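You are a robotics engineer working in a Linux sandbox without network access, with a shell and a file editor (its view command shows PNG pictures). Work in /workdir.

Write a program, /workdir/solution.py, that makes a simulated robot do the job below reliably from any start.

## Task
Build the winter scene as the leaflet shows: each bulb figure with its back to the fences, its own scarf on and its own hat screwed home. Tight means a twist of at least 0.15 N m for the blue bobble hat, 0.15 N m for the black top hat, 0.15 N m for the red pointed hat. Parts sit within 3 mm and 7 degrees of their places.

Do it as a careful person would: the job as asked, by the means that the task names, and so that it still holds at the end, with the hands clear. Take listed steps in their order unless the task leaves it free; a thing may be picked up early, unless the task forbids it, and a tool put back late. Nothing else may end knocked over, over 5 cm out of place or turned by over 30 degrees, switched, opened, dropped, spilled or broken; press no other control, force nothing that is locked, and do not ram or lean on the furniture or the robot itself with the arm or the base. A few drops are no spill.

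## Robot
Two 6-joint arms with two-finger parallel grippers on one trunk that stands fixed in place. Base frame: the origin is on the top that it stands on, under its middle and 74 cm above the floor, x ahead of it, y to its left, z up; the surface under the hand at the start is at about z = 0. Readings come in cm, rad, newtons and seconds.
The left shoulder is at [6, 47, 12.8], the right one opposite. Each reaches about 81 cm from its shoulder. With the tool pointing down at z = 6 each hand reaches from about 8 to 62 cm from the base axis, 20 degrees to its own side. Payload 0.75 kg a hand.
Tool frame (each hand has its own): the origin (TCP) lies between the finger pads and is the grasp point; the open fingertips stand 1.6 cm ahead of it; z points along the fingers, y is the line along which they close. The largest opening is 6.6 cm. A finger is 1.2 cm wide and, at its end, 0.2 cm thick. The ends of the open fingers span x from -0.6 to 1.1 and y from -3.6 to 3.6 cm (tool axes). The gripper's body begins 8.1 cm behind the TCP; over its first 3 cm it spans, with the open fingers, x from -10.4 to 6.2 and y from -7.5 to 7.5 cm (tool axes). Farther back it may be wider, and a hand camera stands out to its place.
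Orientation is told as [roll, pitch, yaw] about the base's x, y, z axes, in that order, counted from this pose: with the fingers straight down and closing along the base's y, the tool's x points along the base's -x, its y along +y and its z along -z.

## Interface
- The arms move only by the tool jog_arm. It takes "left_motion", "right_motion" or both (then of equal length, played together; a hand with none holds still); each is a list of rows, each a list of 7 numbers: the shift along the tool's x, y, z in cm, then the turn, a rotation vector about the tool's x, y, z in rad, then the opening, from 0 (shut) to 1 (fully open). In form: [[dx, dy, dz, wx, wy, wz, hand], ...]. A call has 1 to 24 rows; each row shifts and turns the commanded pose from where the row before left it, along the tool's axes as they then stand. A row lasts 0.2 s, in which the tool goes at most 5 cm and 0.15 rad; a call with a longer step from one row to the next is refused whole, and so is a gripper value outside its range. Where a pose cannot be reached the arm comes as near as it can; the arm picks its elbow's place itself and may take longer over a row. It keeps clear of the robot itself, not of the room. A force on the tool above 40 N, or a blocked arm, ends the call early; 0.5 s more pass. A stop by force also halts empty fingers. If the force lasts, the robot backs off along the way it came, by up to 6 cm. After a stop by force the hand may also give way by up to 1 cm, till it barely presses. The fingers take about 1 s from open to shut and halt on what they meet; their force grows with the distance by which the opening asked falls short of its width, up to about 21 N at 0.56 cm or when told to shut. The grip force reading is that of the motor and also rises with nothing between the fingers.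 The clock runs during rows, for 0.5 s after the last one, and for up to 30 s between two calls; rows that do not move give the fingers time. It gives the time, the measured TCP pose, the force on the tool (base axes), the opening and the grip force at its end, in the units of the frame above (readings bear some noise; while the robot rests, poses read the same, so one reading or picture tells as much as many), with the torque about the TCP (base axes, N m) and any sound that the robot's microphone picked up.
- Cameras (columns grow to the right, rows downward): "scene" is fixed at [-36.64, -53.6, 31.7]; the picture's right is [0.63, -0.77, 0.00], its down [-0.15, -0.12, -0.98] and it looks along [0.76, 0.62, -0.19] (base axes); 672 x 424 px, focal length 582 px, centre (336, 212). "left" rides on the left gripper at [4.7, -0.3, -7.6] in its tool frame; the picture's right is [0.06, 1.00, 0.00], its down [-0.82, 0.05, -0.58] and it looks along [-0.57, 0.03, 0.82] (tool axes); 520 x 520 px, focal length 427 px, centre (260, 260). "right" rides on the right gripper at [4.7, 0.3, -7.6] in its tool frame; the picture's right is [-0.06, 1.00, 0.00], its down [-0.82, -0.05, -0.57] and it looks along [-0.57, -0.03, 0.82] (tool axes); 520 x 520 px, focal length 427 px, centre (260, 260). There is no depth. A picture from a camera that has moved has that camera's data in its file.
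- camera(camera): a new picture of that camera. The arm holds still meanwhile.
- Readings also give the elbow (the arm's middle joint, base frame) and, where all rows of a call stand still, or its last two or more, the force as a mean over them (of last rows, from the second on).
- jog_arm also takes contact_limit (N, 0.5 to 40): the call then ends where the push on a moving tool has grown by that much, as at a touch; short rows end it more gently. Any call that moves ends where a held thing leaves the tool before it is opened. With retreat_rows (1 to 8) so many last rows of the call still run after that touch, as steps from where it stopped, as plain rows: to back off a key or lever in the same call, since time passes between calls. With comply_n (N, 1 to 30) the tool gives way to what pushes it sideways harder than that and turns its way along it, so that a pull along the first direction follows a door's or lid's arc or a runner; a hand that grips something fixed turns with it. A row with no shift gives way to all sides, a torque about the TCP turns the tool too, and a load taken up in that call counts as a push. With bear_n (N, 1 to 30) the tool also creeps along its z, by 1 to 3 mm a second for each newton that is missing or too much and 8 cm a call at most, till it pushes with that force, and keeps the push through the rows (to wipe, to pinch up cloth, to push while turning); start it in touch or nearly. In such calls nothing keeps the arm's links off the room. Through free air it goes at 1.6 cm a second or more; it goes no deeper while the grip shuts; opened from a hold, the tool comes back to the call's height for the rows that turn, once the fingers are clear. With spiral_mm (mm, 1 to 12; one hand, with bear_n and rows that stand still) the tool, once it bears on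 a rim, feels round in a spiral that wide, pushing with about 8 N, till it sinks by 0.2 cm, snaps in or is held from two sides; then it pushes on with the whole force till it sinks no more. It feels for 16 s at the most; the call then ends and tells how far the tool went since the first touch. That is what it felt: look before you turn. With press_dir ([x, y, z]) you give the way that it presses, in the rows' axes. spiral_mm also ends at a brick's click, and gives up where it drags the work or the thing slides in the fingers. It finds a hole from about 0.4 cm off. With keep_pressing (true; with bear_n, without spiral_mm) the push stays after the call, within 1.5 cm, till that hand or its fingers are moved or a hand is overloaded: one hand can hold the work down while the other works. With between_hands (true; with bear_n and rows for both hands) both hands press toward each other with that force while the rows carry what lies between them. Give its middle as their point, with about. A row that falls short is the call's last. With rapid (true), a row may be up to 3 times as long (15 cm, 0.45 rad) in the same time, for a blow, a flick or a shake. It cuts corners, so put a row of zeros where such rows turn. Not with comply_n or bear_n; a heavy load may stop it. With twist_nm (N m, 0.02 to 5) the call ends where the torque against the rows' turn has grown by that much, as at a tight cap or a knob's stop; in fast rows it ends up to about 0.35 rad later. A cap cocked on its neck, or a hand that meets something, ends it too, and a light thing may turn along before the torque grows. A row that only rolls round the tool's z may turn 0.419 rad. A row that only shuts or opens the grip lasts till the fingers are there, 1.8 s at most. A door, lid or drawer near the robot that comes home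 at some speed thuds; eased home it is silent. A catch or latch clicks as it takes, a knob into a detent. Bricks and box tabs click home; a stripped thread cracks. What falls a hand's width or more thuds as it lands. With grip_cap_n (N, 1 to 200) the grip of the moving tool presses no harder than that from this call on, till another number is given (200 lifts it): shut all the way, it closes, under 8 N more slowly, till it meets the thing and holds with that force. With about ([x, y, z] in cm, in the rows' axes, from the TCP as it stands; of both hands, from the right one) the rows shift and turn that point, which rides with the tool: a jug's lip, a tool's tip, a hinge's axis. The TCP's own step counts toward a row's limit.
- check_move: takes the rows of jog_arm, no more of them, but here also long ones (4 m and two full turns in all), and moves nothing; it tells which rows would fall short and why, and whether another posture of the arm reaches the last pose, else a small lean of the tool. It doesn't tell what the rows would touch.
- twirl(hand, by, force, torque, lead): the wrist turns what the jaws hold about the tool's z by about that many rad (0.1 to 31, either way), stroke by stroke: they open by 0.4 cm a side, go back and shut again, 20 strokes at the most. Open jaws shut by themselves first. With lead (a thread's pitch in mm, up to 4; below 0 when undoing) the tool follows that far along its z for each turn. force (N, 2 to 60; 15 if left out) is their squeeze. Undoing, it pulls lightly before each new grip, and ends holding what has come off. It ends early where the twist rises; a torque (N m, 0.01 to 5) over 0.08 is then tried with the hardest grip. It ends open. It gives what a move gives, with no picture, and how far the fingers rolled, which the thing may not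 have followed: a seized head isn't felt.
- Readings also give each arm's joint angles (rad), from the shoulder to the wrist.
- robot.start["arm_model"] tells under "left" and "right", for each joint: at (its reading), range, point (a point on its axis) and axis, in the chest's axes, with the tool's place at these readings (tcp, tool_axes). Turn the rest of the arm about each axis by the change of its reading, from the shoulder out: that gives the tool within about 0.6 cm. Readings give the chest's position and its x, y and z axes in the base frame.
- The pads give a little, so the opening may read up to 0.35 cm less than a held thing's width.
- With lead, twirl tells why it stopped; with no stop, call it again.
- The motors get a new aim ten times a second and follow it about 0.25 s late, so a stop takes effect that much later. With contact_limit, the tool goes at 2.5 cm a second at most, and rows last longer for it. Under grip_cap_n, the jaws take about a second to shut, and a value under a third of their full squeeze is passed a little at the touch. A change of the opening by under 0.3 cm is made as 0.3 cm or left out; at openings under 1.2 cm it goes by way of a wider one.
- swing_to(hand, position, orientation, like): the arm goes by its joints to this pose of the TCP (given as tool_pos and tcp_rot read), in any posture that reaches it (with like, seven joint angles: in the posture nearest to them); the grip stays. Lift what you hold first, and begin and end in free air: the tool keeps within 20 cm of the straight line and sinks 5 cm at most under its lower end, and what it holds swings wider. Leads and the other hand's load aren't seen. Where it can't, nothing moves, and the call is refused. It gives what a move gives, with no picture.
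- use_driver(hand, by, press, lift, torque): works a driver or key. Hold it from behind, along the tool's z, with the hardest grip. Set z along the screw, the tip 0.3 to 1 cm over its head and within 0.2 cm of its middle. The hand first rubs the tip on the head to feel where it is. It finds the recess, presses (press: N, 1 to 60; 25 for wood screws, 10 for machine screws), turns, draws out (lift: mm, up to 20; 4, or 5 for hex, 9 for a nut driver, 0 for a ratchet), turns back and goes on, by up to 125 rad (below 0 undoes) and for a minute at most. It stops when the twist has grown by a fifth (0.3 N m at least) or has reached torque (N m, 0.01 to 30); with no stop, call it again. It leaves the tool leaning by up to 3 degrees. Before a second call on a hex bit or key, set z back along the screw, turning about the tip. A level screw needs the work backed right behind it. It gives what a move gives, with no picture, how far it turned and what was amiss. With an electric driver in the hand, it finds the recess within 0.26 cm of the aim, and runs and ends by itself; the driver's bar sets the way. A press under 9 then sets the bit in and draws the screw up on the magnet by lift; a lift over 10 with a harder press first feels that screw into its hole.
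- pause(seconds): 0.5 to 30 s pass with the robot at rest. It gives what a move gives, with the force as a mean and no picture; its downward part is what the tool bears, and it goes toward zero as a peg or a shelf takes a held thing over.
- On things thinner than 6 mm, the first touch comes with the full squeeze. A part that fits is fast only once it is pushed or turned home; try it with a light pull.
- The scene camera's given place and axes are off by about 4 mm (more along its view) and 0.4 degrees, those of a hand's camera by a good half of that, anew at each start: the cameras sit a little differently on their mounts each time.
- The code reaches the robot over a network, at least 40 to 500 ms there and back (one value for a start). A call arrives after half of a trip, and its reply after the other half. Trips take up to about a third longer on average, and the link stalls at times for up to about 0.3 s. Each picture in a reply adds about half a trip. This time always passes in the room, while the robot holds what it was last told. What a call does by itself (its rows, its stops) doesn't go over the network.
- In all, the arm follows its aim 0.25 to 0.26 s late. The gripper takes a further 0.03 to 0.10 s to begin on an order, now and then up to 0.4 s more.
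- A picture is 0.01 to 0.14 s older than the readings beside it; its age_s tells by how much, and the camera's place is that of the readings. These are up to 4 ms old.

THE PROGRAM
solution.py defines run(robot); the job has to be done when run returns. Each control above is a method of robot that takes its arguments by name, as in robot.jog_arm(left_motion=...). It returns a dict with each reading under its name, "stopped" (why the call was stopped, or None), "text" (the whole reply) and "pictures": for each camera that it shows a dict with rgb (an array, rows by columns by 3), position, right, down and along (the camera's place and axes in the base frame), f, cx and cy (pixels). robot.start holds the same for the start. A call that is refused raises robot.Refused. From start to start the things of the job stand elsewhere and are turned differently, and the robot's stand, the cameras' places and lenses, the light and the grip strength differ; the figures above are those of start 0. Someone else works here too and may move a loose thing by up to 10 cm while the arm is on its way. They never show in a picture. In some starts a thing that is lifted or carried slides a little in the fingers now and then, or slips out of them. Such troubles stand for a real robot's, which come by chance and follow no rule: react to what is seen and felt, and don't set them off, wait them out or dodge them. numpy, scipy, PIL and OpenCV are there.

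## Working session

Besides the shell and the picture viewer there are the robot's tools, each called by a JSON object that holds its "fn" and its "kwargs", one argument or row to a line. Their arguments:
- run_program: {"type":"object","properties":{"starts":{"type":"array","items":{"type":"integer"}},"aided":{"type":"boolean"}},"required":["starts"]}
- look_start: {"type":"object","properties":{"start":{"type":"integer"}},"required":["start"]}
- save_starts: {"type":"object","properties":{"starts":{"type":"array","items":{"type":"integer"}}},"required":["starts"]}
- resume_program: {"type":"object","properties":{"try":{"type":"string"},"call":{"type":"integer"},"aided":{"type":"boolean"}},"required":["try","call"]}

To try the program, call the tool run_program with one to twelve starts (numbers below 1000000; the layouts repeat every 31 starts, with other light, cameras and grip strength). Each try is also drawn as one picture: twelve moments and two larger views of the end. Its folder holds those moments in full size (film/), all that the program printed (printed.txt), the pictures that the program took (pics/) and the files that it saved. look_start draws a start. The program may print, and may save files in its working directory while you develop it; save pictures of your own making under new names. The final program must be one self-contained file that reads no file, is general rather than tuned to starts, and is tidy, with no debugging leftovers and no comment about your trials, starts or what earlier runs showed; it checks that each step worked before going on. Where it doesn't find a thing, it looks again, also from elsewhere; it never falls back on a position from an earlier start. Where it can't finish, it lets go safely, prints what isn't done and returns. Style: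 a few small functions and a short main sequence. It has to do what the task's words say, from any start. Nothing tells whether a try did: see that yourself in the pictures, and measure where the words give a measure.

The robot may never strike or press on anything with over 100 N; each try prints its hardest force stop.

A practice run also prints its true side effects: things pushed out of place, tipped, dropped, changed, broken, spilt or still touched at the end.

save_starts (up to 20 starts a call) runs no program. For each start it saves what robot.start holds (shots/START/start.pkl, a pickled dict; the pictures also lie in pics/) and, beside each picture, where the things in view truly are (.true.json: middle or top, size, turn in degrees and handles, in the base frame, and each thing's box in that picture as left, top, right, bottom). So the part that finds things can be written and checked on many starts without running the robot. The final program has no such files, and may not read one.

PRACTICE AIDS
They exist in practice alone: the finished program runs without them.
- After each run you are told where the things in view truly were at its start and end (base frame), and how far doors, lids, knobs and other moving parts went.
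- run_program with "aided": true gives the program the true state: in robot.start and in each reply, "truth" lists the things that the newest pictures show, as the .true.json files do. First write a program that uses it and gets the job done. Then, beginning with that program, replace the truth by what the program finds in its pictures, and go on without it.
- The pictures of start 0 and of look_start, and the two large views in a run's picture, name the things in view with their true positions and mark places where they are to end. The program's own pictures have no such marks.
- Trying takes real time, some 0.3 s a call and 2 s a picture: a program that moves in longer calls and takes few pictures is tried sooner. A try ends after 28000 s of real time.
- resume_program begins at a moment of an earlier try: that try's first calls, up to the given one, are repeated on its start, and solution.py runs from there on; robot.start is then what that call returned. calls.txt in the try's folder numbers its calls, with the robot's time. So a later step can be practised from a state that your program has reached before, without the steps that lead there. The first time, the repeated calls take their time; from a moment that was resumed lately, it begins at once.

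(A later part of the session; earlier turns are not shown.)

View /workdir/v/a.png

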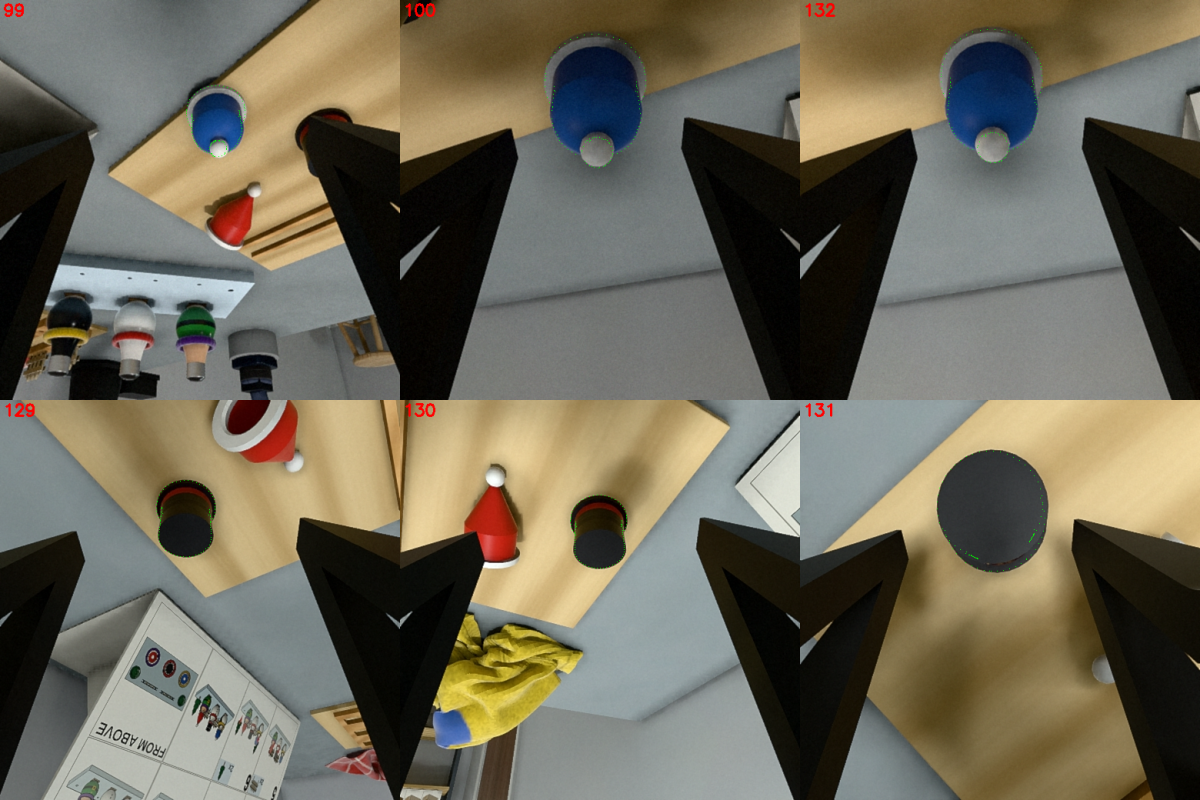

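```bash
cd /workdir && wc -l src/* && cat build.sh && cat rep.sh && cat ctx.sh && ./rep.sh 068 160 6 | head -80
```

```text
   181 src/a_geom.py
   196 src/b_shapes.py
    99 src/c_models.py
   143 src/d_arm.py
   268 src/e_view.py
   166 src/f_move.py
   230 src/g_find.py
   188 src/h_job.py
   246 src/j_plan.py
   202 src/k_see.py
   250 src/l_hands.py
   125 src/z_main.py
  2294 total
#!/bin/bash
# usage: build.sh [dev files...]  -> solution.py
cd /workdir; cat src/[a-y]_*.py "$@" > solution.py; python3 -c "import ast;ast.parse(open('solution.py').read())"; wc -l solution.py
#!/bin/bash
for d in runs/$1_start*; do echo "--- $d blocked:$(grep -c BLOCKED $d/out.txt)"; grep -E 'Trying|Stopped|VERDICT|!!|NOT HOME|NO VIEW|retrieve|bring_back|set_upright|Not done|Traceback|Error' $d/out.txt | grep -v "MOVED pale" | uniq | cut -c1-${2:-200} | head -${3:-12}; done
#!/bin/bash
# ctx.sh run pattern before [after] [nth]
grep -v "MOVED craft\|MOVED wooden" runs/$1/out.txt | awk -v p="$2" -v b=$3 -v a=${4:-0} -v n=${5:-1} '{L[NR]=$0} $0~p&&++c==n{m=NR} END{for(i=m-b;i<=m+a;i++)if(i in L)print substr(L[i],1,165)}' | sed 's/  */ /g'
--- runs/068_start128 blocked:2
  526   NO VIEW [56.05 38.11  5.76]
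  891   NOT HOME d[0.11 0.15 0.83] t0.6 y-0.0 [1.  4.8 1.6] 5.68
  932   NOT HOME d[-0.18  0.14  0.35] t0.7 y0.2 [ 1.2  4.5 10.6] 5.68
  963   NOT HOME d[-0.2   0.08  0.35] t0.5 y-0.0 [ 2.3  5.5 10.3] 5.68
 2041   set_upright
 2388  VERDICT OK cpu194 real1638
--- runs/068_start132 blocked:0
  863   NOT HOME d[-0.33  0.09  0.94] t1.2 y-0.5 [-0.4 -0.2  1.5] 5.43
 1157   !! stopped in row 22 (right hand): the held thing left the tool;  [] [(array([ 1.2 ,  0.45,  1.29, -0.06,  1.43, -0.41]), array([24., -3., 13.]), array(
Trying again: the fingers have slipped off the bobble hat.
 1172   !!MOVED penguin bulb [23.4, -2.8, 6.5] 20.0 0 -> [23.4, -1.8, 6.7] 19.0 11
 1172   !!MOVED yellow scarf ring [23.4, -2.8, 7.4] -2.0 1 -> [23.3, -1.6, 7.6] 0.0 14
 1279   !!MOVED blue bobble hat [23.4, -0.6, 12.5] 62.0 11 -> [23.0, -1.1, 12.4] 62.0 9
--- runs/068_start133 blocked:3
 2065  VERDICT OK cpu187 real1489
--- runs/068_start137 blocked:1
 1694   set_upright
 1861   set_upright
 1906   set_upright
 2032   set_upright
 2318  VERDICT OK cpu221 real1646
--- runs/068_start138 blocked:2
 1339   NOT HOME d[-0.09  0.13  0.83] t0.4 y-0.2 [0.8 2.2 4.6] 3.37
 2299  VERDICT OK cpu202 real1620
--- runs/068_start139 blocked:2
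Trying again: the fingers have missed the pointed hat.
 2010   !!  [" row 22 (row 22: the arm would meet the robot's body; short by 1.1 cm and 0.07 rad)"] [(array([-1.14, -0.45,  1.24,  2.1 ,  2.07, -0.59]), array([
 2050  VERDICT OK cpu196 real1479
--- runs/068_start140 blocked:2
Trying again: the fingers have missed the bobble hat.
 1555   !!MOVED penguin bulb [38.7, 3.9, 6.5] -146.0 0 -> [39.1, 3.9, 6.5] -148.0 0
 1555   !!MOVED yellow scarf ring [38.6, 3.8, 7.4] -159.0 4 -> [39.0, 3.9, 7.4] -161.0 4
 1555   !!MOVED snowman bulb [31.2, -1.2, 6.5] -148.0 0 -> [31.5, -0.9, 6.5] -150.0 0
 1555   !!MOVED elf bulb [23.8, -6.2, 6.5] -146.0 0 -> [23.9, -5.7, 6.5] -148.0 0
 1555   !!MOVED purple scarf ring [23.8, -6.1, 7.4] -134.0 2 -> [23.9, -5.7, 7.4] -137.0 1
--- runs/068_start141 blocked:2
 1765   set_upright
 2163  VERDICT OK cpu178 real1512
--- runs/068_start143 blocked:4
  645   NOT HOME d[-0.28 -0.14  0.39] t0.8 y-0.5 [0.1 2.6 1.4] 5.44
Trying again: the fingers have missed the top hat.
 2328   set_upright
 2409  VERDICT OK cpu243 real1741
--- runs/068_start144 blocked:7
 1180   !!  [" row 24 (row 24: the arm would meet the robot's body; short by 0.6 cm and 0.035 rad)"] [(array([-1.14, -0.34,  1.91,  1.85,  2.17, -1.18]), array(
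 1469   !!  [' row 1 (row 1: the arm is stretched; short by 0.6 cm and 0.0 rad)'] [(array([1.19, 0.95, 0.26, 0.04, 1.67, 2.77]), array([28.,  9., 17.]), array([
Trying again: the right arm does not bring the top hat over its place.
 2530  VERDICT OK cpu204 real1689
```

```bash
cd /workdir && cat src/a_geom* src/d_arm*
```

```text
"""Builds the winter scene: figures, scarves, hats, fences and trees, in the leaflet's order.

Lengths are in cm and angles in rad. A pose is a 4 x 4 matrix; a part's own z is its upright axis.
"""
import itertools
from contextlib import suppress
from copy import copy
from dataclasses import dataclass, field
from functools import cached_property

import cv2
import numpy as np
from scipy.optimize import least_squares
from scipy.spatial import ConvexHull, KDTree
from scipy.spatial.transform import Rotation

DEG = np.pi / 180
UP = np.array([0.0, 0.0, 1.0])
FINGERS_DOWN = np.diag([-1.0, 1.0, -1.0])
WAIST_LIMIT, BACK_LIMIT = 1.335, -0.55  # farther round or farther back, the arm meets the robot's body


class Trouble(Exception):
    """A step did not work; the caller looks again and retries, or gives up safely."""


class Unseen(Trouble):
    """The pictures do not show a held thing well."""


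class Dropped(Trouble):
    """A held thing has left the fingers."""


# ---------------------------------------------------------------- geometry

def rot_x(a):
    c, s = np.cos(a), np.sin(a)
    return np.array([[1.0, 0, 0], [0, c, -s], [0, s, c]])


def rot_y(a):
    c, s = np.cos(a), np.sin(a)
    return np.array([[c, 0, s], [0, 1.0, 0], [-s, 0, c]])


def rot_z(a):
    c, s = np.cos(a), np.sin(a)
    return np.array([[c, -s, 0], [s, c, 0], [0, 0, 1.0]])


def rot(vector):
    return cv2.Rodrigues(np.array(vector, float))[0]


def rot_vector(R):
    return Rotation.from_matrix(R).as_rotvec()


def pose(R=np.eye(3), p=(0, 0, 0)):
    T = np.eye(4)
    T[:3, :3], T[:3, 3] = R, p
    return T


def shift(x=0.0, y=0.0, z=0.0):
    return pose(p=(x, y, z))


def inv(T):
    return pose(T[:3, :3].T, -T[:3, :3].T @ T[:3, 3])


def carry(T, points):
    """Points given in the frame T, told in the frame that T is given in."""
    return np.asarray(points) @ T[:3, :3].T + T[:3, 3]


def nudged(T, step):
    """T after a small turn (step[:3]) and shift (step[3:]) in its own axes."""
    return T @ pose(rot(step[:3]), step[3:])


def step_between(A, B):
    D = inv(A) @ B
    return np.r_[rot_vector(D[:3, :3]), D[:3, 3]]


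def unit(v):
    return v / np.maximum(np.linalg.norm(v, axis=-1, keepdims=True), 1e-9)


def length(v):
    return np.linalg.norm(v, axis=-1)


def wrap(angle, period=2 * np.pi):
    return (angle + period / 2) % period - period / 2


def heading(T):
    return np.arctan2(T[1, 0], T[0, 0])


def lean(T):
    return np.arccos(np.clip(T[2, 2], -1, 1))


def flattened(T):
    """The pose as it would be, standing upright on the table."""
    return pose(rot_z(heading(T)), T[:3, 3] * [1, 1, 0])


def grid(*axes):
    return np.stack(np.meshgrid(*axes, indexing="ij"), -1).reshape(-1, len(axes))


def axes_along(direction):
    """Axes whose z has this direction."""
    z = unit(direction)
    return rot_z(np.arctan2(z[1], z[0])) @ rot_y(np.arccos(np.clip(z[2], -1, 1)))


def hand_axes(yaw, pitch=0.0, roll=0.0):
    """Tool axes; with a negative pitch the fingers point out along the yaw."""
    return rot_z(yaw) @ rot_y(pitch) @ rot_x(roll) @ FINGERS_DOWN


class Chain:
    """Kinematics of one arm: waist, shoulder, elbow and a wrist whose three axes meet.

    Joint angles are the motors' readings; offsets and stand tell how the true arm differs from them.
    """

    def __init__(self, model, chest):
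        points, at = np.array(model["point"]), model["at"]
        upper = points[3] - points[1]
        self.sign = model["axis"][0][2]
        self.shoulder = points[1] + chest
        self.upper, self.fore = length(upper), length(points[5] - points[3])
        self.hand = length(model["tcp"] - points[5])
        self.crook = np.arctan2(length(upper[:2]), upper[2]) * np.sign(upper[0]) - at[1]
        self.low, self.high = np.delete(model["range"], 2, axis=0).T
        self.low[[0, 1, 2, 4]], self.high[0] = (-WAIST_LIMIT, BACK_LIMIT, self.crook + 0.2, 0.25), WAIST_LIMIT
        self.offsets, self.stand = np.zeros(6), shift(*self.shoulder)

    def links(self, q):
        """Elbow, wrist and tool pose."""
        q = q + self.offsets
        waist = self.stand[:3, :3] @ rot_z(self.sign * q[0])
        elbow = self.stand[:3, 3] + waist @ rot_y(q[1] + self.crook)[:, 2] * self.upper
        fore = waist @ rot_y(q[1] + q[2])
        wrist = elbow + fore[:, 2] * self.fore
        R = fore @ rot_z(self.sign * q[3]) @ rot_y(q[4]) @ rot_z(self.sign * q[5])
        return elbow, wrist, pose(R, wrist + R[:, 2] * self.hand)

    def tool(self, q):
        return self.links(q)[2]

    def solve(self, T):
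        """Joint angles for a tool pose (or an array of them), with the elbow up and the wrist bent downward."""
        T = inv(self.stand) @ T
        w = T[..., :3, 3] - T[..., :3, 2] * self.hand
        bend = np.arccos(np.clip((length(w) ** 2 - self.upper ** 2 - self.fore ** 2) / (2 * self.upper * self.fore), -1, 1))
        tip = np.arctan2(length(w[..., :2]), w[..., 2])
        tip = tip - np.arctan2(self.fore * np.sin(bend), self.upper + self.fore * np.cos(bend))
        waist = np.arctan2(w[..., 1], w[..., 0])
        level = (T[..., 0, :3] + 1j * T[..., 1, :3]) * np.exp(-1j * waist)[..., None]
        steep = (T[..., 2, :3] + 1j * level.real) * np.exp(-1j * (tip + bend))[..., None]
        x, y, z = steep.imag, level.imag, steep.real  # the tool's axes along those of the forearm
        return wrap(np.stack([self.sign * waist, tip - self.crook, bend + self.crook,
                              self.sign * np.arctan2(y[..., 2], x[..., 2]), np.arccos(np.clip(z[..., 2], -1, 1)),
                              self.sign * np.arctan2(z[..., 1], -z[..., 0])], -1) - self.offsets)

    def slack(self, q):
        """How far the joints are from their ends, a straight elbow and a straight wrist."""
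        return np.minimum(q - self.low, self.high - q).min(-1)

    def eased(self, q):
        """The nearest posture that is fit for quick moves, in which a stretched elbow could snap through."""
        return np.clip(q, self.low + [0.06, 0.06, 0.27, 0.06, 0.06, 0.06], self.high - 0.06)


# ---------------------------------------------------------------- arm

OPENING = 6.6
FRICTION_LAG = np.array([0.3, 0.55, 0.6, 0.25, 0.25, 0.45]) * DEG
ERROR_SPREAD = np.r_[np.array([0.8, 0.3, 0.35, 3, 1.5, 3.5, 0.17, 0.17, 0.17]) * DEG, 0.17, 0.17, 0.17,
                     0.3 * DEG, 0.3 * DEG, 0.3, 0.3, 0.1]


class Link:
    """The robot, and its newest readings of both arms."""

    def __init__(self, robot):
        self.robot, self.start, self.reply = robot, robot.start, robot.start

    def call(self, control, **arguments):
        self.reply = getattr(self.robot, control)(**arguments)
        return self.reply


class Arm:
    """One arm. Its aim and readings are in the motors' terms; all other poses are true ones, that is, calibrated."""

    def __init__(self, link, side):
        self.link, self.side = link, side
        self.motors, self.chain = (Chain(link.start["arm_model"][side], np.array(link.start["chest position"]))
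                                   for _ in range(2))
        self.mount = self.lens = inv(self.read_pose()) @ camera_pose(link.start["pictures"][side])
        self.errors = np.zeros(len(ERROR_SPREAD))
        self.sag, self.way = np.zeros(6), np.zeros(6)
        self.aim, self.opening = self.read_pose(), min(self.width, OPENING)
        self.load = self.grip = self.table_colour = None
        self.booked = []  # postures that the other arm has to leave room for

    def read(self, name):
        return np.array(self.link.reply[f"{self.side}_{name}"])

    def read_pose(self):
        return pose(Rotation.from_euler("xyz", self.read("tcp_rot")).as_matrix() @ FINGERS_DOWN,
                    self.read("tool_pos"))

    @property
    def width(self):
        return float(self.read("grip_width"))

    @property
    def q(self):
        return self.motors.solve(self.read_pose())

    @property
    def tool(self):
        return self.chain.tool(self.q)

    def assume(self, errors):
        """Takes these joint offsets and errors of the camera's mount and of the arm's stand as true."""
        self.errors, self.chain.offsets, self.lens = errors, errors[:6], nudged(self.mount, errors[6:12])
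        self.chain.stand = nudged(shift(*self.chain.shoulder), np.insert(errors[12:], 2, 0))

    def pieces(self, q=None, width=None):
        """The shapes and poses of the hand, the limbs and what the hand holds."""
        elbow, wrist, tool = self.chain.links(self.q if q is None else q)
        limbs = [(LIMB, pose(axes_along(b - a), a)) for a, b in ((self.chain.shoulder, elbow), (elbow, wrist))]
        load = [(self.load.shape, tool @ self.grip)] if self.load else []
        return hand_pieces(tool, self.width if width is None else width) + limbs + load

    def jog(self, steps, **options):
        """Plays steps of the aim (turn, shift); returns whether they all ran as asked."""
        for first in range(0, len(steps), 24):
            part = steps[first:first + 24]
            rows = [[*map(float, s[3:]), *map(float, s[:3]), self.opening / OPENING] for s in part]
            reply = self.link.call("jog_arm", **{f"{self.side}_motion": rows}, **options)
            for step in part:
                self.aim = nudged(self.aim, step)
            cut_short = reply["stopped"] or "out of reach" in reply["text"]
            if cut_short:
                self.forget_aim()
            self.check_load()
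            if cut_short:
                return False
        return True

    def check_load(self):
        thing = self.load
        if thing and (self.width < 0.55 * thing.width_in(self.grip) or "left the tool" in (self.link.reply["stopped"] or "")):
            thing.pose, self.load = self.tool @ self.grip, None
            thing.lose()
            raise Dropped(f"the {thing.name} has slipped out of the fingers")

    def forget_aim(self):
        self.aim = self.read_pose()
        self.sag, self.way = np.zeros(6), np.zeros(6)

    def steps_through(self, aims, pace):
        """Row steps that take the aim through these joint angles, none longer than the pace; short ones at full stretch."""
        steps, here = [], self.aim
        start = self.motors.solve(here)
        for end in aims:
            longest = min(pace, 0.3 + 16 * (min(start[2], end[2]) - self.motors.crook) ** 2)
            for count in itertools.count(1):
                poses = [here] + [self.motors.tool(start + (end - start) * (k + 1) / count) for k in range(count)]
                leg = np.array([step_between(a, b) for a, b in zip(poses, poses[1:])])
                if length(leg[:, :3]).max() < 0.145 and length(leg[:, 3:]).max() < longest:
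                    break
            steps += list(leg)
            start, here = end, poses[-1]
        return steps

    def aim_for(self, q):
        """The aim that holds the joints at q: it leads by what friction and weight take."""
        return q + self.sag + self.way * FRICTION_LAG

    def follow(self, path, pace=3.5, still=0, **options):
        """Follows a path of joint angles."""
        before, aims = self.q, []
        for q in path:
            moving = np.abs(q - before) > 0.15 * DEG
            self.way = np.where(moving, np.sign(q - before), self.way)
            aims.append(self.aim_for(q))
            before = np.where(moving, q, before)
        return self.jog(self.steps_through(aims, pace) + [np.zeros(6)] * still, **options)

    def learn(self, share=0.7):
        """Notes how far the joints have come to rest from their aim, in free air."""
        self.sag += share * (self.motors.solve(self.aim) - self.aim_for(self.q))

    def relax(self):
        """Brings the aim back to where the arm is, so that it presses on nothing."""
        self.way = np.zeros(6)
        self.follow([self.q])

    def slide(self, offsets, **options):
        """Shifts the aim, a row for each of these offsets from where it is now; the hand keeps its direction."""
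        steps = np.diff([np.zeros(3), *offsets], axis=0) @ self.aim[:3, :3]
        return self.jog([np.r_[0, 0, 0, step] for step in steps], **options)

    def set_opening(self, width, **options):
        self.opening = float(np.clip(width, 0, OPENING))
        self.jog([np.zeros(6)], **options)

    def picture(self):
        shot = self.link.robot.camera(camera=self.side)["pictures"][self.side]
        return View(self, shot)
```

```bash
cd /workdir && cat src/f_move* src/h_job*
```

```text
# ---------------------------------------------------------------- moving among things

LOOKING_AXES = [hand_axes(*angles) for angles in grid(np.arange(0, 360, 20), np.arange(-75, 76, 15), (-20, 0, 20)) * DEG]


def gap_between(moving, fixed, enough=5.0):
    """The least distance from the moving pieces to the fixed ones, up to what is enough."""
    for shape, T in moving:
        middle = carry(T, shape.middle)
        near = [(s, S) for s, S in fixed if length(carry(S, s.middle) - middle) < s.radius + shape.radius + enough]
        points = carry(T, shape.points) if near else None
        for other, S in near:
            local = (points - S[:3, 3]) @ S[:3, :3]
            local = local[(np.abs(local - other.middle) < other.half + max(enough, 0)).all(1)]
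            enough = min(enough, other.distance(local).min(initial=enough))
    return enough


def lowest(pieces):
    """The height of the pieces' lowest point, leaving out the limbs."""
    return min(T[2, 3] + (shape.points @ T[2, :3]).min() for shape, T in pieces if shape is not LIMB)


def straight(chain, A, B, step=1.0):
    """Joint angles along the straight way between two tool poses."""
    way = step_between(A, B)
    count = 1 + int(max(length(way[3:]) / step, length(way[:3]) / 0.1))
    return [chain.solve(nudged(A, way * (k + 1) / count)) for k in range(count)]


def joint_distance(a, b):
    """About the longest way that a point of the hand travels between two postures."""
    return length((a - b) * [50, 50, 40, 22, 22, 11])


def route(arm, goal, obstacles, margin, height=13.0):
    """Postures that lead to the goal by free air: clear of the obstacles and well above the table."""
    ends = [arm.q, goal]

    def room_at(q):
        pieces = arm.pieces(q)
        return np.array([gap_between(pieces, obstacles, margin), min(lowest(pieces[:3]), lowest(pieces) + height / 2)])

    rooms = [room_at(q) for q in ends]

    def free(q):
        """Near its ends the way may be about as tight and as low as they are."""
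        near_ends = [room - 0.1 + np.array([0.05, 0.25]) * joint_distance(q, end) for room, end in zip(rooms, ends)]
        return (room_at(q) >= np.min([(margin, height), *near_ends], 0)).all()

    def open_way(a, b):
        shares = np.linspace(0, 1, 2 + int(joint_distance(a, b) / 2.5))[1:]
        return all(free(a + (b - a) * s) for s in np.random.default_rng(0).permutation(shares))

    def stops_near(q):
        """The posture itself, then ever more raised and drawn back ones that can be reached from it."""
        yield q
        T, inward = arm.chain.tool(q), unit(arm.chain.shoulder - arm.chain.tool(q)[:3, 3]) * [1, 1, 0]
        for up, back, tip in ((6, 0, 0), (6, 0, 0.3), (6, 4, 0), (12, 5, 0), (12, 0, 0.5), (12, 12, 0), (20, 10, 0.4),
                              (2, 12, 0), (25, 20, 0.5)):
            stop = arm.chain.solve(pose(rot(tip * np.cross(UP, inward)) @ T[:3, :3], T[:3, 3] + up * UP + back * inward))
            stop = arm.chain.eased(q + wrap(stop - q))
            if open_way(q, stop):
                yield stop

    firsts, lasts = [], []
    for first, last in itertools.zip_longest(stops_near(ends[0]), stops_near(goal)):
        known = len(firsts), len(lasts)
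        firsts += [] if first is None else [first]
        lasts += [] if last is None else [last]
        for (i, a), (j, b) in itertools.product(enumerate(firsts), enumerate(lasts)):
            if (i >= known[0] or j >= known[1]) and open_way(a, b):
                return [a] * (i > 0) + [b] * (j > 0) + [goal]
    return None


def travel(scene, arm, goal):
    """Takes the arm to a posture by free air, slowly where that is narrow; returns whether it got there."""
    for margin, pace in ((2.5, 3.5), (1.5, 1.5)):
        stops = route(arm, goal, scene.obstacles(arm), margin)
        if stops:
            break
    else:
        return False
    arm.booked = []
    if not arm.follow([q for stop in stops for q in (stop, stop, stop)], pace):
        if scene.link.reply["stopped"]:
            raise Trouble(f"the {arm.side} arm was stopped on its way")
        return False
    arm.learn()
    return True


def park(scene, arm):
    """Draws the arm back to its own side; returns whether it got there."""
    homes = (pose(hand_axes(0, -20 * DEG), (32, side * arm.chain.shoulder[1], z)) for side, z in ((0.95, 30), (0.8, 36)))
    return any(travel(scene, arm, arm.chain.solve(home)) for home in homes)


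def go_to(scene, arm, goal, later=()):
    """Takes the arm to a posture, and the other arm out of its way, also for the postures that come later."""
    mate = scene.other(arm)
    mate.booked = []
    in_the_way = not mate.load and min(gap_between(arm.pieces(q), mate.pieces(), 4) for q in (goal, *later)) < 4
    if in_the_way or not travel(scene, arm, goal):
        if mate.load or not (park(scene, mate) and travel(scene, arm, goal)):
            raise Trouble(f"the {arm.side} arm finds no way")
    for _ in range(3):
        if joint_distance(arm.q, goal) > 0.6:
            arm.follow([goal], still=1)
            arm.learn()
    arm.booked = list(later)


def glide(arm, T, pace=1.0, **options):
    """Moves the tool in a straight line."""
    return arm.follow(straight(arm.chain, arm.tool, T, pace), 1.5 * pace, **options)


def ease_to(arm, T, legs=(0.4, 0.7, 1)):
    """Glides to a pose in legs that take up what the joints lag; returns False where something is in the way."""
    start = arm.tool
    for share in legs:
        goal = nudged(start, share * step_between(start, T))
        glide(arm, goal, 0.7, still=1)
        if length(step_between(arm.tool, goal)[3:]) > 1.1:
            return False
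        arm.learn()
    return True


def viewpoints(arm, target, distance):
    """Postures, with the camera's place, that have the target just clear of the fingertips."""
    sight = carry(arm.lens, distance * unit(np.array([0, -0.22, 1.0])))
    tools = np.array([pose(R, target - R @ sight) for R in LOOKING_AXES])
    postures = arm.chain.solve(tools)
    within = (arm.chain.eased(postures) == postures).all(1)
    return zip(postures[within], (tools @ arm.lens)[within, :3, 3])


def look(scene, arm, points, distances=(30,), slope=60 * DEG, earlier=(), without=(), floor=13.0):
    """Takes a picture of the points from a clear place, looking down at about the slope and unlike the earlier views."""
    points = np.atleast_2d(points)
    target, obstacles, options, here = points.mean(0), scene.obstacles(arm), [], arm.q
    screens = scene.screens(arm, without)
    if arm.opening < OPENING:
        arm.set_opening(OPENING)
    for rank, distance in enumerate(distances):
        for q, eye in viewpoints(arm, target, distance):
            way = unit(eye - target)
            alike = sum(np.exp(-(length(way - unit(view.eye - target)) / 0.8) ** 2) for view in earlier)
            cost = 2 * (np.arcsin(way[2]) - slope) ** 2 + 3 * alike + 0.15 * rank + joint_distance(q, here) / 300
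            options.append((cost, q, eye))
    good = []
    for cost, q, eye in sorted(options, key=lambda option: option[0]):
        if len(good) > 3 and cost > good[3][0]:
            break
        if lowest(arm.pieces(q)) > floor and gap_between(arm.pieces(q), obstacles, 2.5) >= 2.5:
            covered = hidden(eye, points, screens).mean()
            good = sorted(good + [(cost + 3 * covered, q)] * int(covered < 0.8), key=lambda option: option[0])
    for _, q in good[:8]:
        if travel(scene, arm, q):
            return scene.picture(arm)
    return None


# ---------------------------------------------------------------- the job

ANY_TURN = tuple(range(0, 360, 15))
PAD = 0.8  # how far ahead of the TCP the fingers meet a thing
SURE = 0.75  # the merit of a fit that leaves no doubt
PITCH = 0.36 / (2 * np.pi)  # how far a hat goes down for each rad


@dataclass(frozen=True)
class Pinch:
    """A place where the fingers may take a thing."""
    point: tuple
    width: float
    firm: bool = True  # if not, it only serves to get the thing out of a corner
    pad: float = PAD
    roll: float = 0.0  # at 0 they close across the thing's axis, at a right angle along it

    def grip(self, azimuth=0.0, pitch=0.0):
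        """The thing's pose in the tool's frame."""
        return inv(pose(rot_z(azimuth) @ rot_x(self.roll) @ hand_axes(0, pitch), self.point) @ shift(z=-self.pad))


@dataclass(eq=False)
class Thing:
    """A part of the scene. Its angles are in degrees."""
    name: str
    shape: Shape
    base: "Thing" = None  # what it goes into or onto
    spot: tuple = (0, 0, 0)  # where it is put, in the base's frame
    fits: tuple = ANY_TURN  # the turns that it may have there
    depth: float = 1.1  # how far it goes down into or over its base
    thread: float = 0.0  # how much farther it is screwed
    tips: tuple = ((0, 0, 0.3),)  # the points that meet the base first
    pinches: tuple = ()  # best first
    stands: bool = True  # whether it can be stood on the table
    turns: tuple = (0,)  # turns that look different
    tilts: tuple = ()  # tilts at which it may lie about
    least_merit: float = 0.56  # of a fit that is believed
    pose: np.ndarray = None
    last_seen: np.ndarray = None
    face_seen: bool = False
    placed: bool = False
    caught: bool = False  # whether its thread may have taken, so that its base would be lifted with it
    turned: float = 0.0  # how far it has been screwed on, in rad
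    tight: bool = False
    tries: int = 0
    troubles: int = 0

    @property
    def middle(self):
        return carry(self.pose, self.shape.middle)

    @property
    def snug(self):
        """Whether it goes into a close hole, rather than loosely over a figure."""
        return self.base.shape is PLAQUE

    @property
    def sunk(self):
        return np.clip(self.turned * PITCH, 0, self.thread)

    @property
    def done(self):
        return self.placed and (self.tight or not self.thread)

    def alike(self, T):
        """The poses that are as good as this one."""
        return [T @ pose(rot_z(turn * DEG)) for turn in self.fits]

    def places(self):
        return self.alike(self.base.pose @ shift(*self.spot) @ shift(z=-self.sunk))

    def width_in(self, grip):
        pad = carry(inv(grip), PAD * UP)
        return min(self.pinches, key=lambda pinch: length(pinch.point - pad)).width

    def jaws_for(self, grip, T):
        """The opening that clears it at this pose; a hat on a figure gets more, to peel it off a pad that it clings to."""
        return min(self.width_in(grip) + (3.0 if self.thread and T[2, 3] > 9 else 1.8), OPENING)

    def nearest_place(self, T):
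        return min(self.places(), key=lambda place: abs(heading(inv(place) @ T)))

    def in_place(self, T, play=0.0):
        """Whether it sits in its place when it has this pose, as nearly as pictures can tell; it may lean more by the play."""
        if not self.base.placed:
            return False
        off = inv(self.nearest_place(T)) @ T
        aside, above = length(carry(off, self.shape.middle)[:2]), off[2, 3]
        upright = lean(off) < (2.8 if not self.stands else 5 if self.snug else 6) * DEG + play
        return bool(aside < 0.5 + 2 * play and abs(above) < 0.45 and upright and abs(heading(off)) < 30 * DEG)

    def settle(self):
        """Notes that it sits in its place, which then tells its pose better than pictures do."""
        self.pose, self.placed = self.nearest_place(self.pose), True

    def lose(self):
        """Notes that it is no longer where it was."""
        self.last_seen = self.last_seen if self.pose is None else self.middle
        self.pose, self.placed, self.face_seen = None, False, False

    def adopt(self, fit):
        """Takes the fit's pose if it is likely enough; returns whether it is."""
        if fit.merit < self.least_merit:
            return False
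        self.face_seen = fit.face_seen or self.face_seen and length(step_between(self.pose, fit.pose)[:3]) < 30 * DEG
        self.pose = fit.pose
        return True


def leaflet_steps(plaque):
    """The parts, step by step as the leaflet has them; the figures face the plaque's -y, away from the fences."""
    cap, ball = Pinch((0, 0, 10.2), 2.5), Pinch((0, 0, 4.4), 6.0, False)
    figures = [Thing(name, shape, plaque, (*pocket, 0.7), (0,), pinches=(cap, ball), turns=(0, 180, 90, 270), tilts=(104,))
               for name, shape, pocket in zip(("penguin", "snowman", "elf"), (PENGUIN, SNOWMAN, ELF), PLAQUE.POCKETS)]
    rims = Pinch((0, 0, 0.75), 5.55), Pinch((0, 0, 1.05), 5.55)
    scarves = [Thing(f"{paint} scarf", scarf(paint), figure, (0, 0, 6.2), depth=5.3, pinches=rims)
               for paint, figure in zip(("yellow", "red", "purple"), figures)]
    crown, bobble = Pinch((0, 0, 1.6), 3.35), Pinch((0, 0, 5.6), 1.1, False, 1.25)
    kinds = (("bobble", BOBBLE_HAT, (crown,), 100), ("top", TOP_HAT, (crown,), 97), ("pointed", POINTED_HAT, (crown, bobble), 108))
    hats = [Thing(f"{name} hat", shape, figure, (0, 0, 10.08), depth=1.4, thread=0.72, pinches=pinches, tilts=(tilt,))
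            for (name, shape, pinches, tilt), figure in zip(kinds, figures)]
    sides = (("left", -1), ("right", 1))
    rails = Pinch((0, 0, 5.15), 0.72), *(Pinch((x, 0, 4.95), 0.72) for x in (-1.4, 1.4, -3.1, 3.1))
    picket = (Pinch((0, 0, 4.0), 4.6, False, 1.35, roll * DEG) for roll in (90, -90))
    fence_pinches = (*rails, *picket)
    fences = [Thing(f"{name} fence", FENCE, plaque, (4.7 * side, 5, 0.7), (0, 180), tips=((-3, 0, 0.3), (3, 0, 0.3)),
                    pinches=fence_pinches, stands=False, turns=ANY_TURN[:12], tilts=(90,), least_merit=0.45) for name, side in sides]
    tiers = Pinch((0, 0, 7.7), 2.25), Pinch((0, 0, 3.45), 3.85)
    trees = [Thing(f"{name} tree", TREE, plaque, (12.5 * side, 4, 0.7), pinches=tiers, stands=False, tilts=(75, 102))
             for name, side in sides]
    return [figures, scarves, hats, fences, trees]


class Scene:
    """What is known of the arms and of the things on the table."""

    def __init__(self, robot):
        self.link = Link(robot)
        self.arms = [Arm(self.link, side) for side in ("left", "right")]
        self.plaque = Thing("plaque", PLAQUE, fits=(0,), pinches=(Pinch((0, -5.62, 1.85), 2.7),), placed=True)
        self.steps = leaflet_steps(self.plaque)
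        self.things = [thing for step in self.steps for thing in step]
        self.furniture, self.ground = [(UNSEEN, np.eye(4))], None

    def other(self, arm):
        return self.arms[arm is self.arms[0]]

    def riders(self, base):
        return [thing for thing in self.things if thing.base is base and thing.placed]

    def covered(self, thing):
        """Whether a scarf or a hat has been put on over it."""
        later = self.things[self.things.index(thing) + 1:]
        return any(t.base in (thing, thing.base) and not t.snug and (t.placed or t.caught) for t in later)

    def move_base(self, base, T):
        """Notes a thing's new pose; what sits on it has gone along."""
        for rider in self.riders(base):
            self.move_base(rider, T @ inv(base.pose) @ rider.pose)
        base.pose = T

    def pieces(self, without=()):
        """The shapes and poses of what stands on the table."""
        left_out = [*without, *(arm.load for arm in self.arms)]
        return self.furniture + [(t.shape, t.pose) for t in (self.plaque, *self.things) if t.pose is not None and t not in left_out]

    def around(self, thing):
        """What a hand has to keep clear of while it handles the thing."""
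        return [(TRUNK, np.eye(4))] + self.pieces([thing])

    def obstacles(self, arm):
        mate = self.other(arm)
        return self.around(None) + [piece for q in (mate.q, *mate.booked) for piece in mate.pieces(q)]

    def screens(self, arm, without=()):
        """What may hide things from this arm's camera."""
        mate = self.other(arm)
        return [p for p in self.pieces(without) if p[0] is not UNSEEN] + mate.pieces()[:5 if mate.load in without else None]

    def picture(self, arm):
        view = arm.picture()
        bases = [(ARM_BASE, shift(*a.chain.shoulder[:2])) for a in self.arms]
        view.robot = self.other(arm).pieces()[:5] + arm.pieces()[3:5] + bases
        view.tools = {a: a.tool for a in self.arms}
        return view
```

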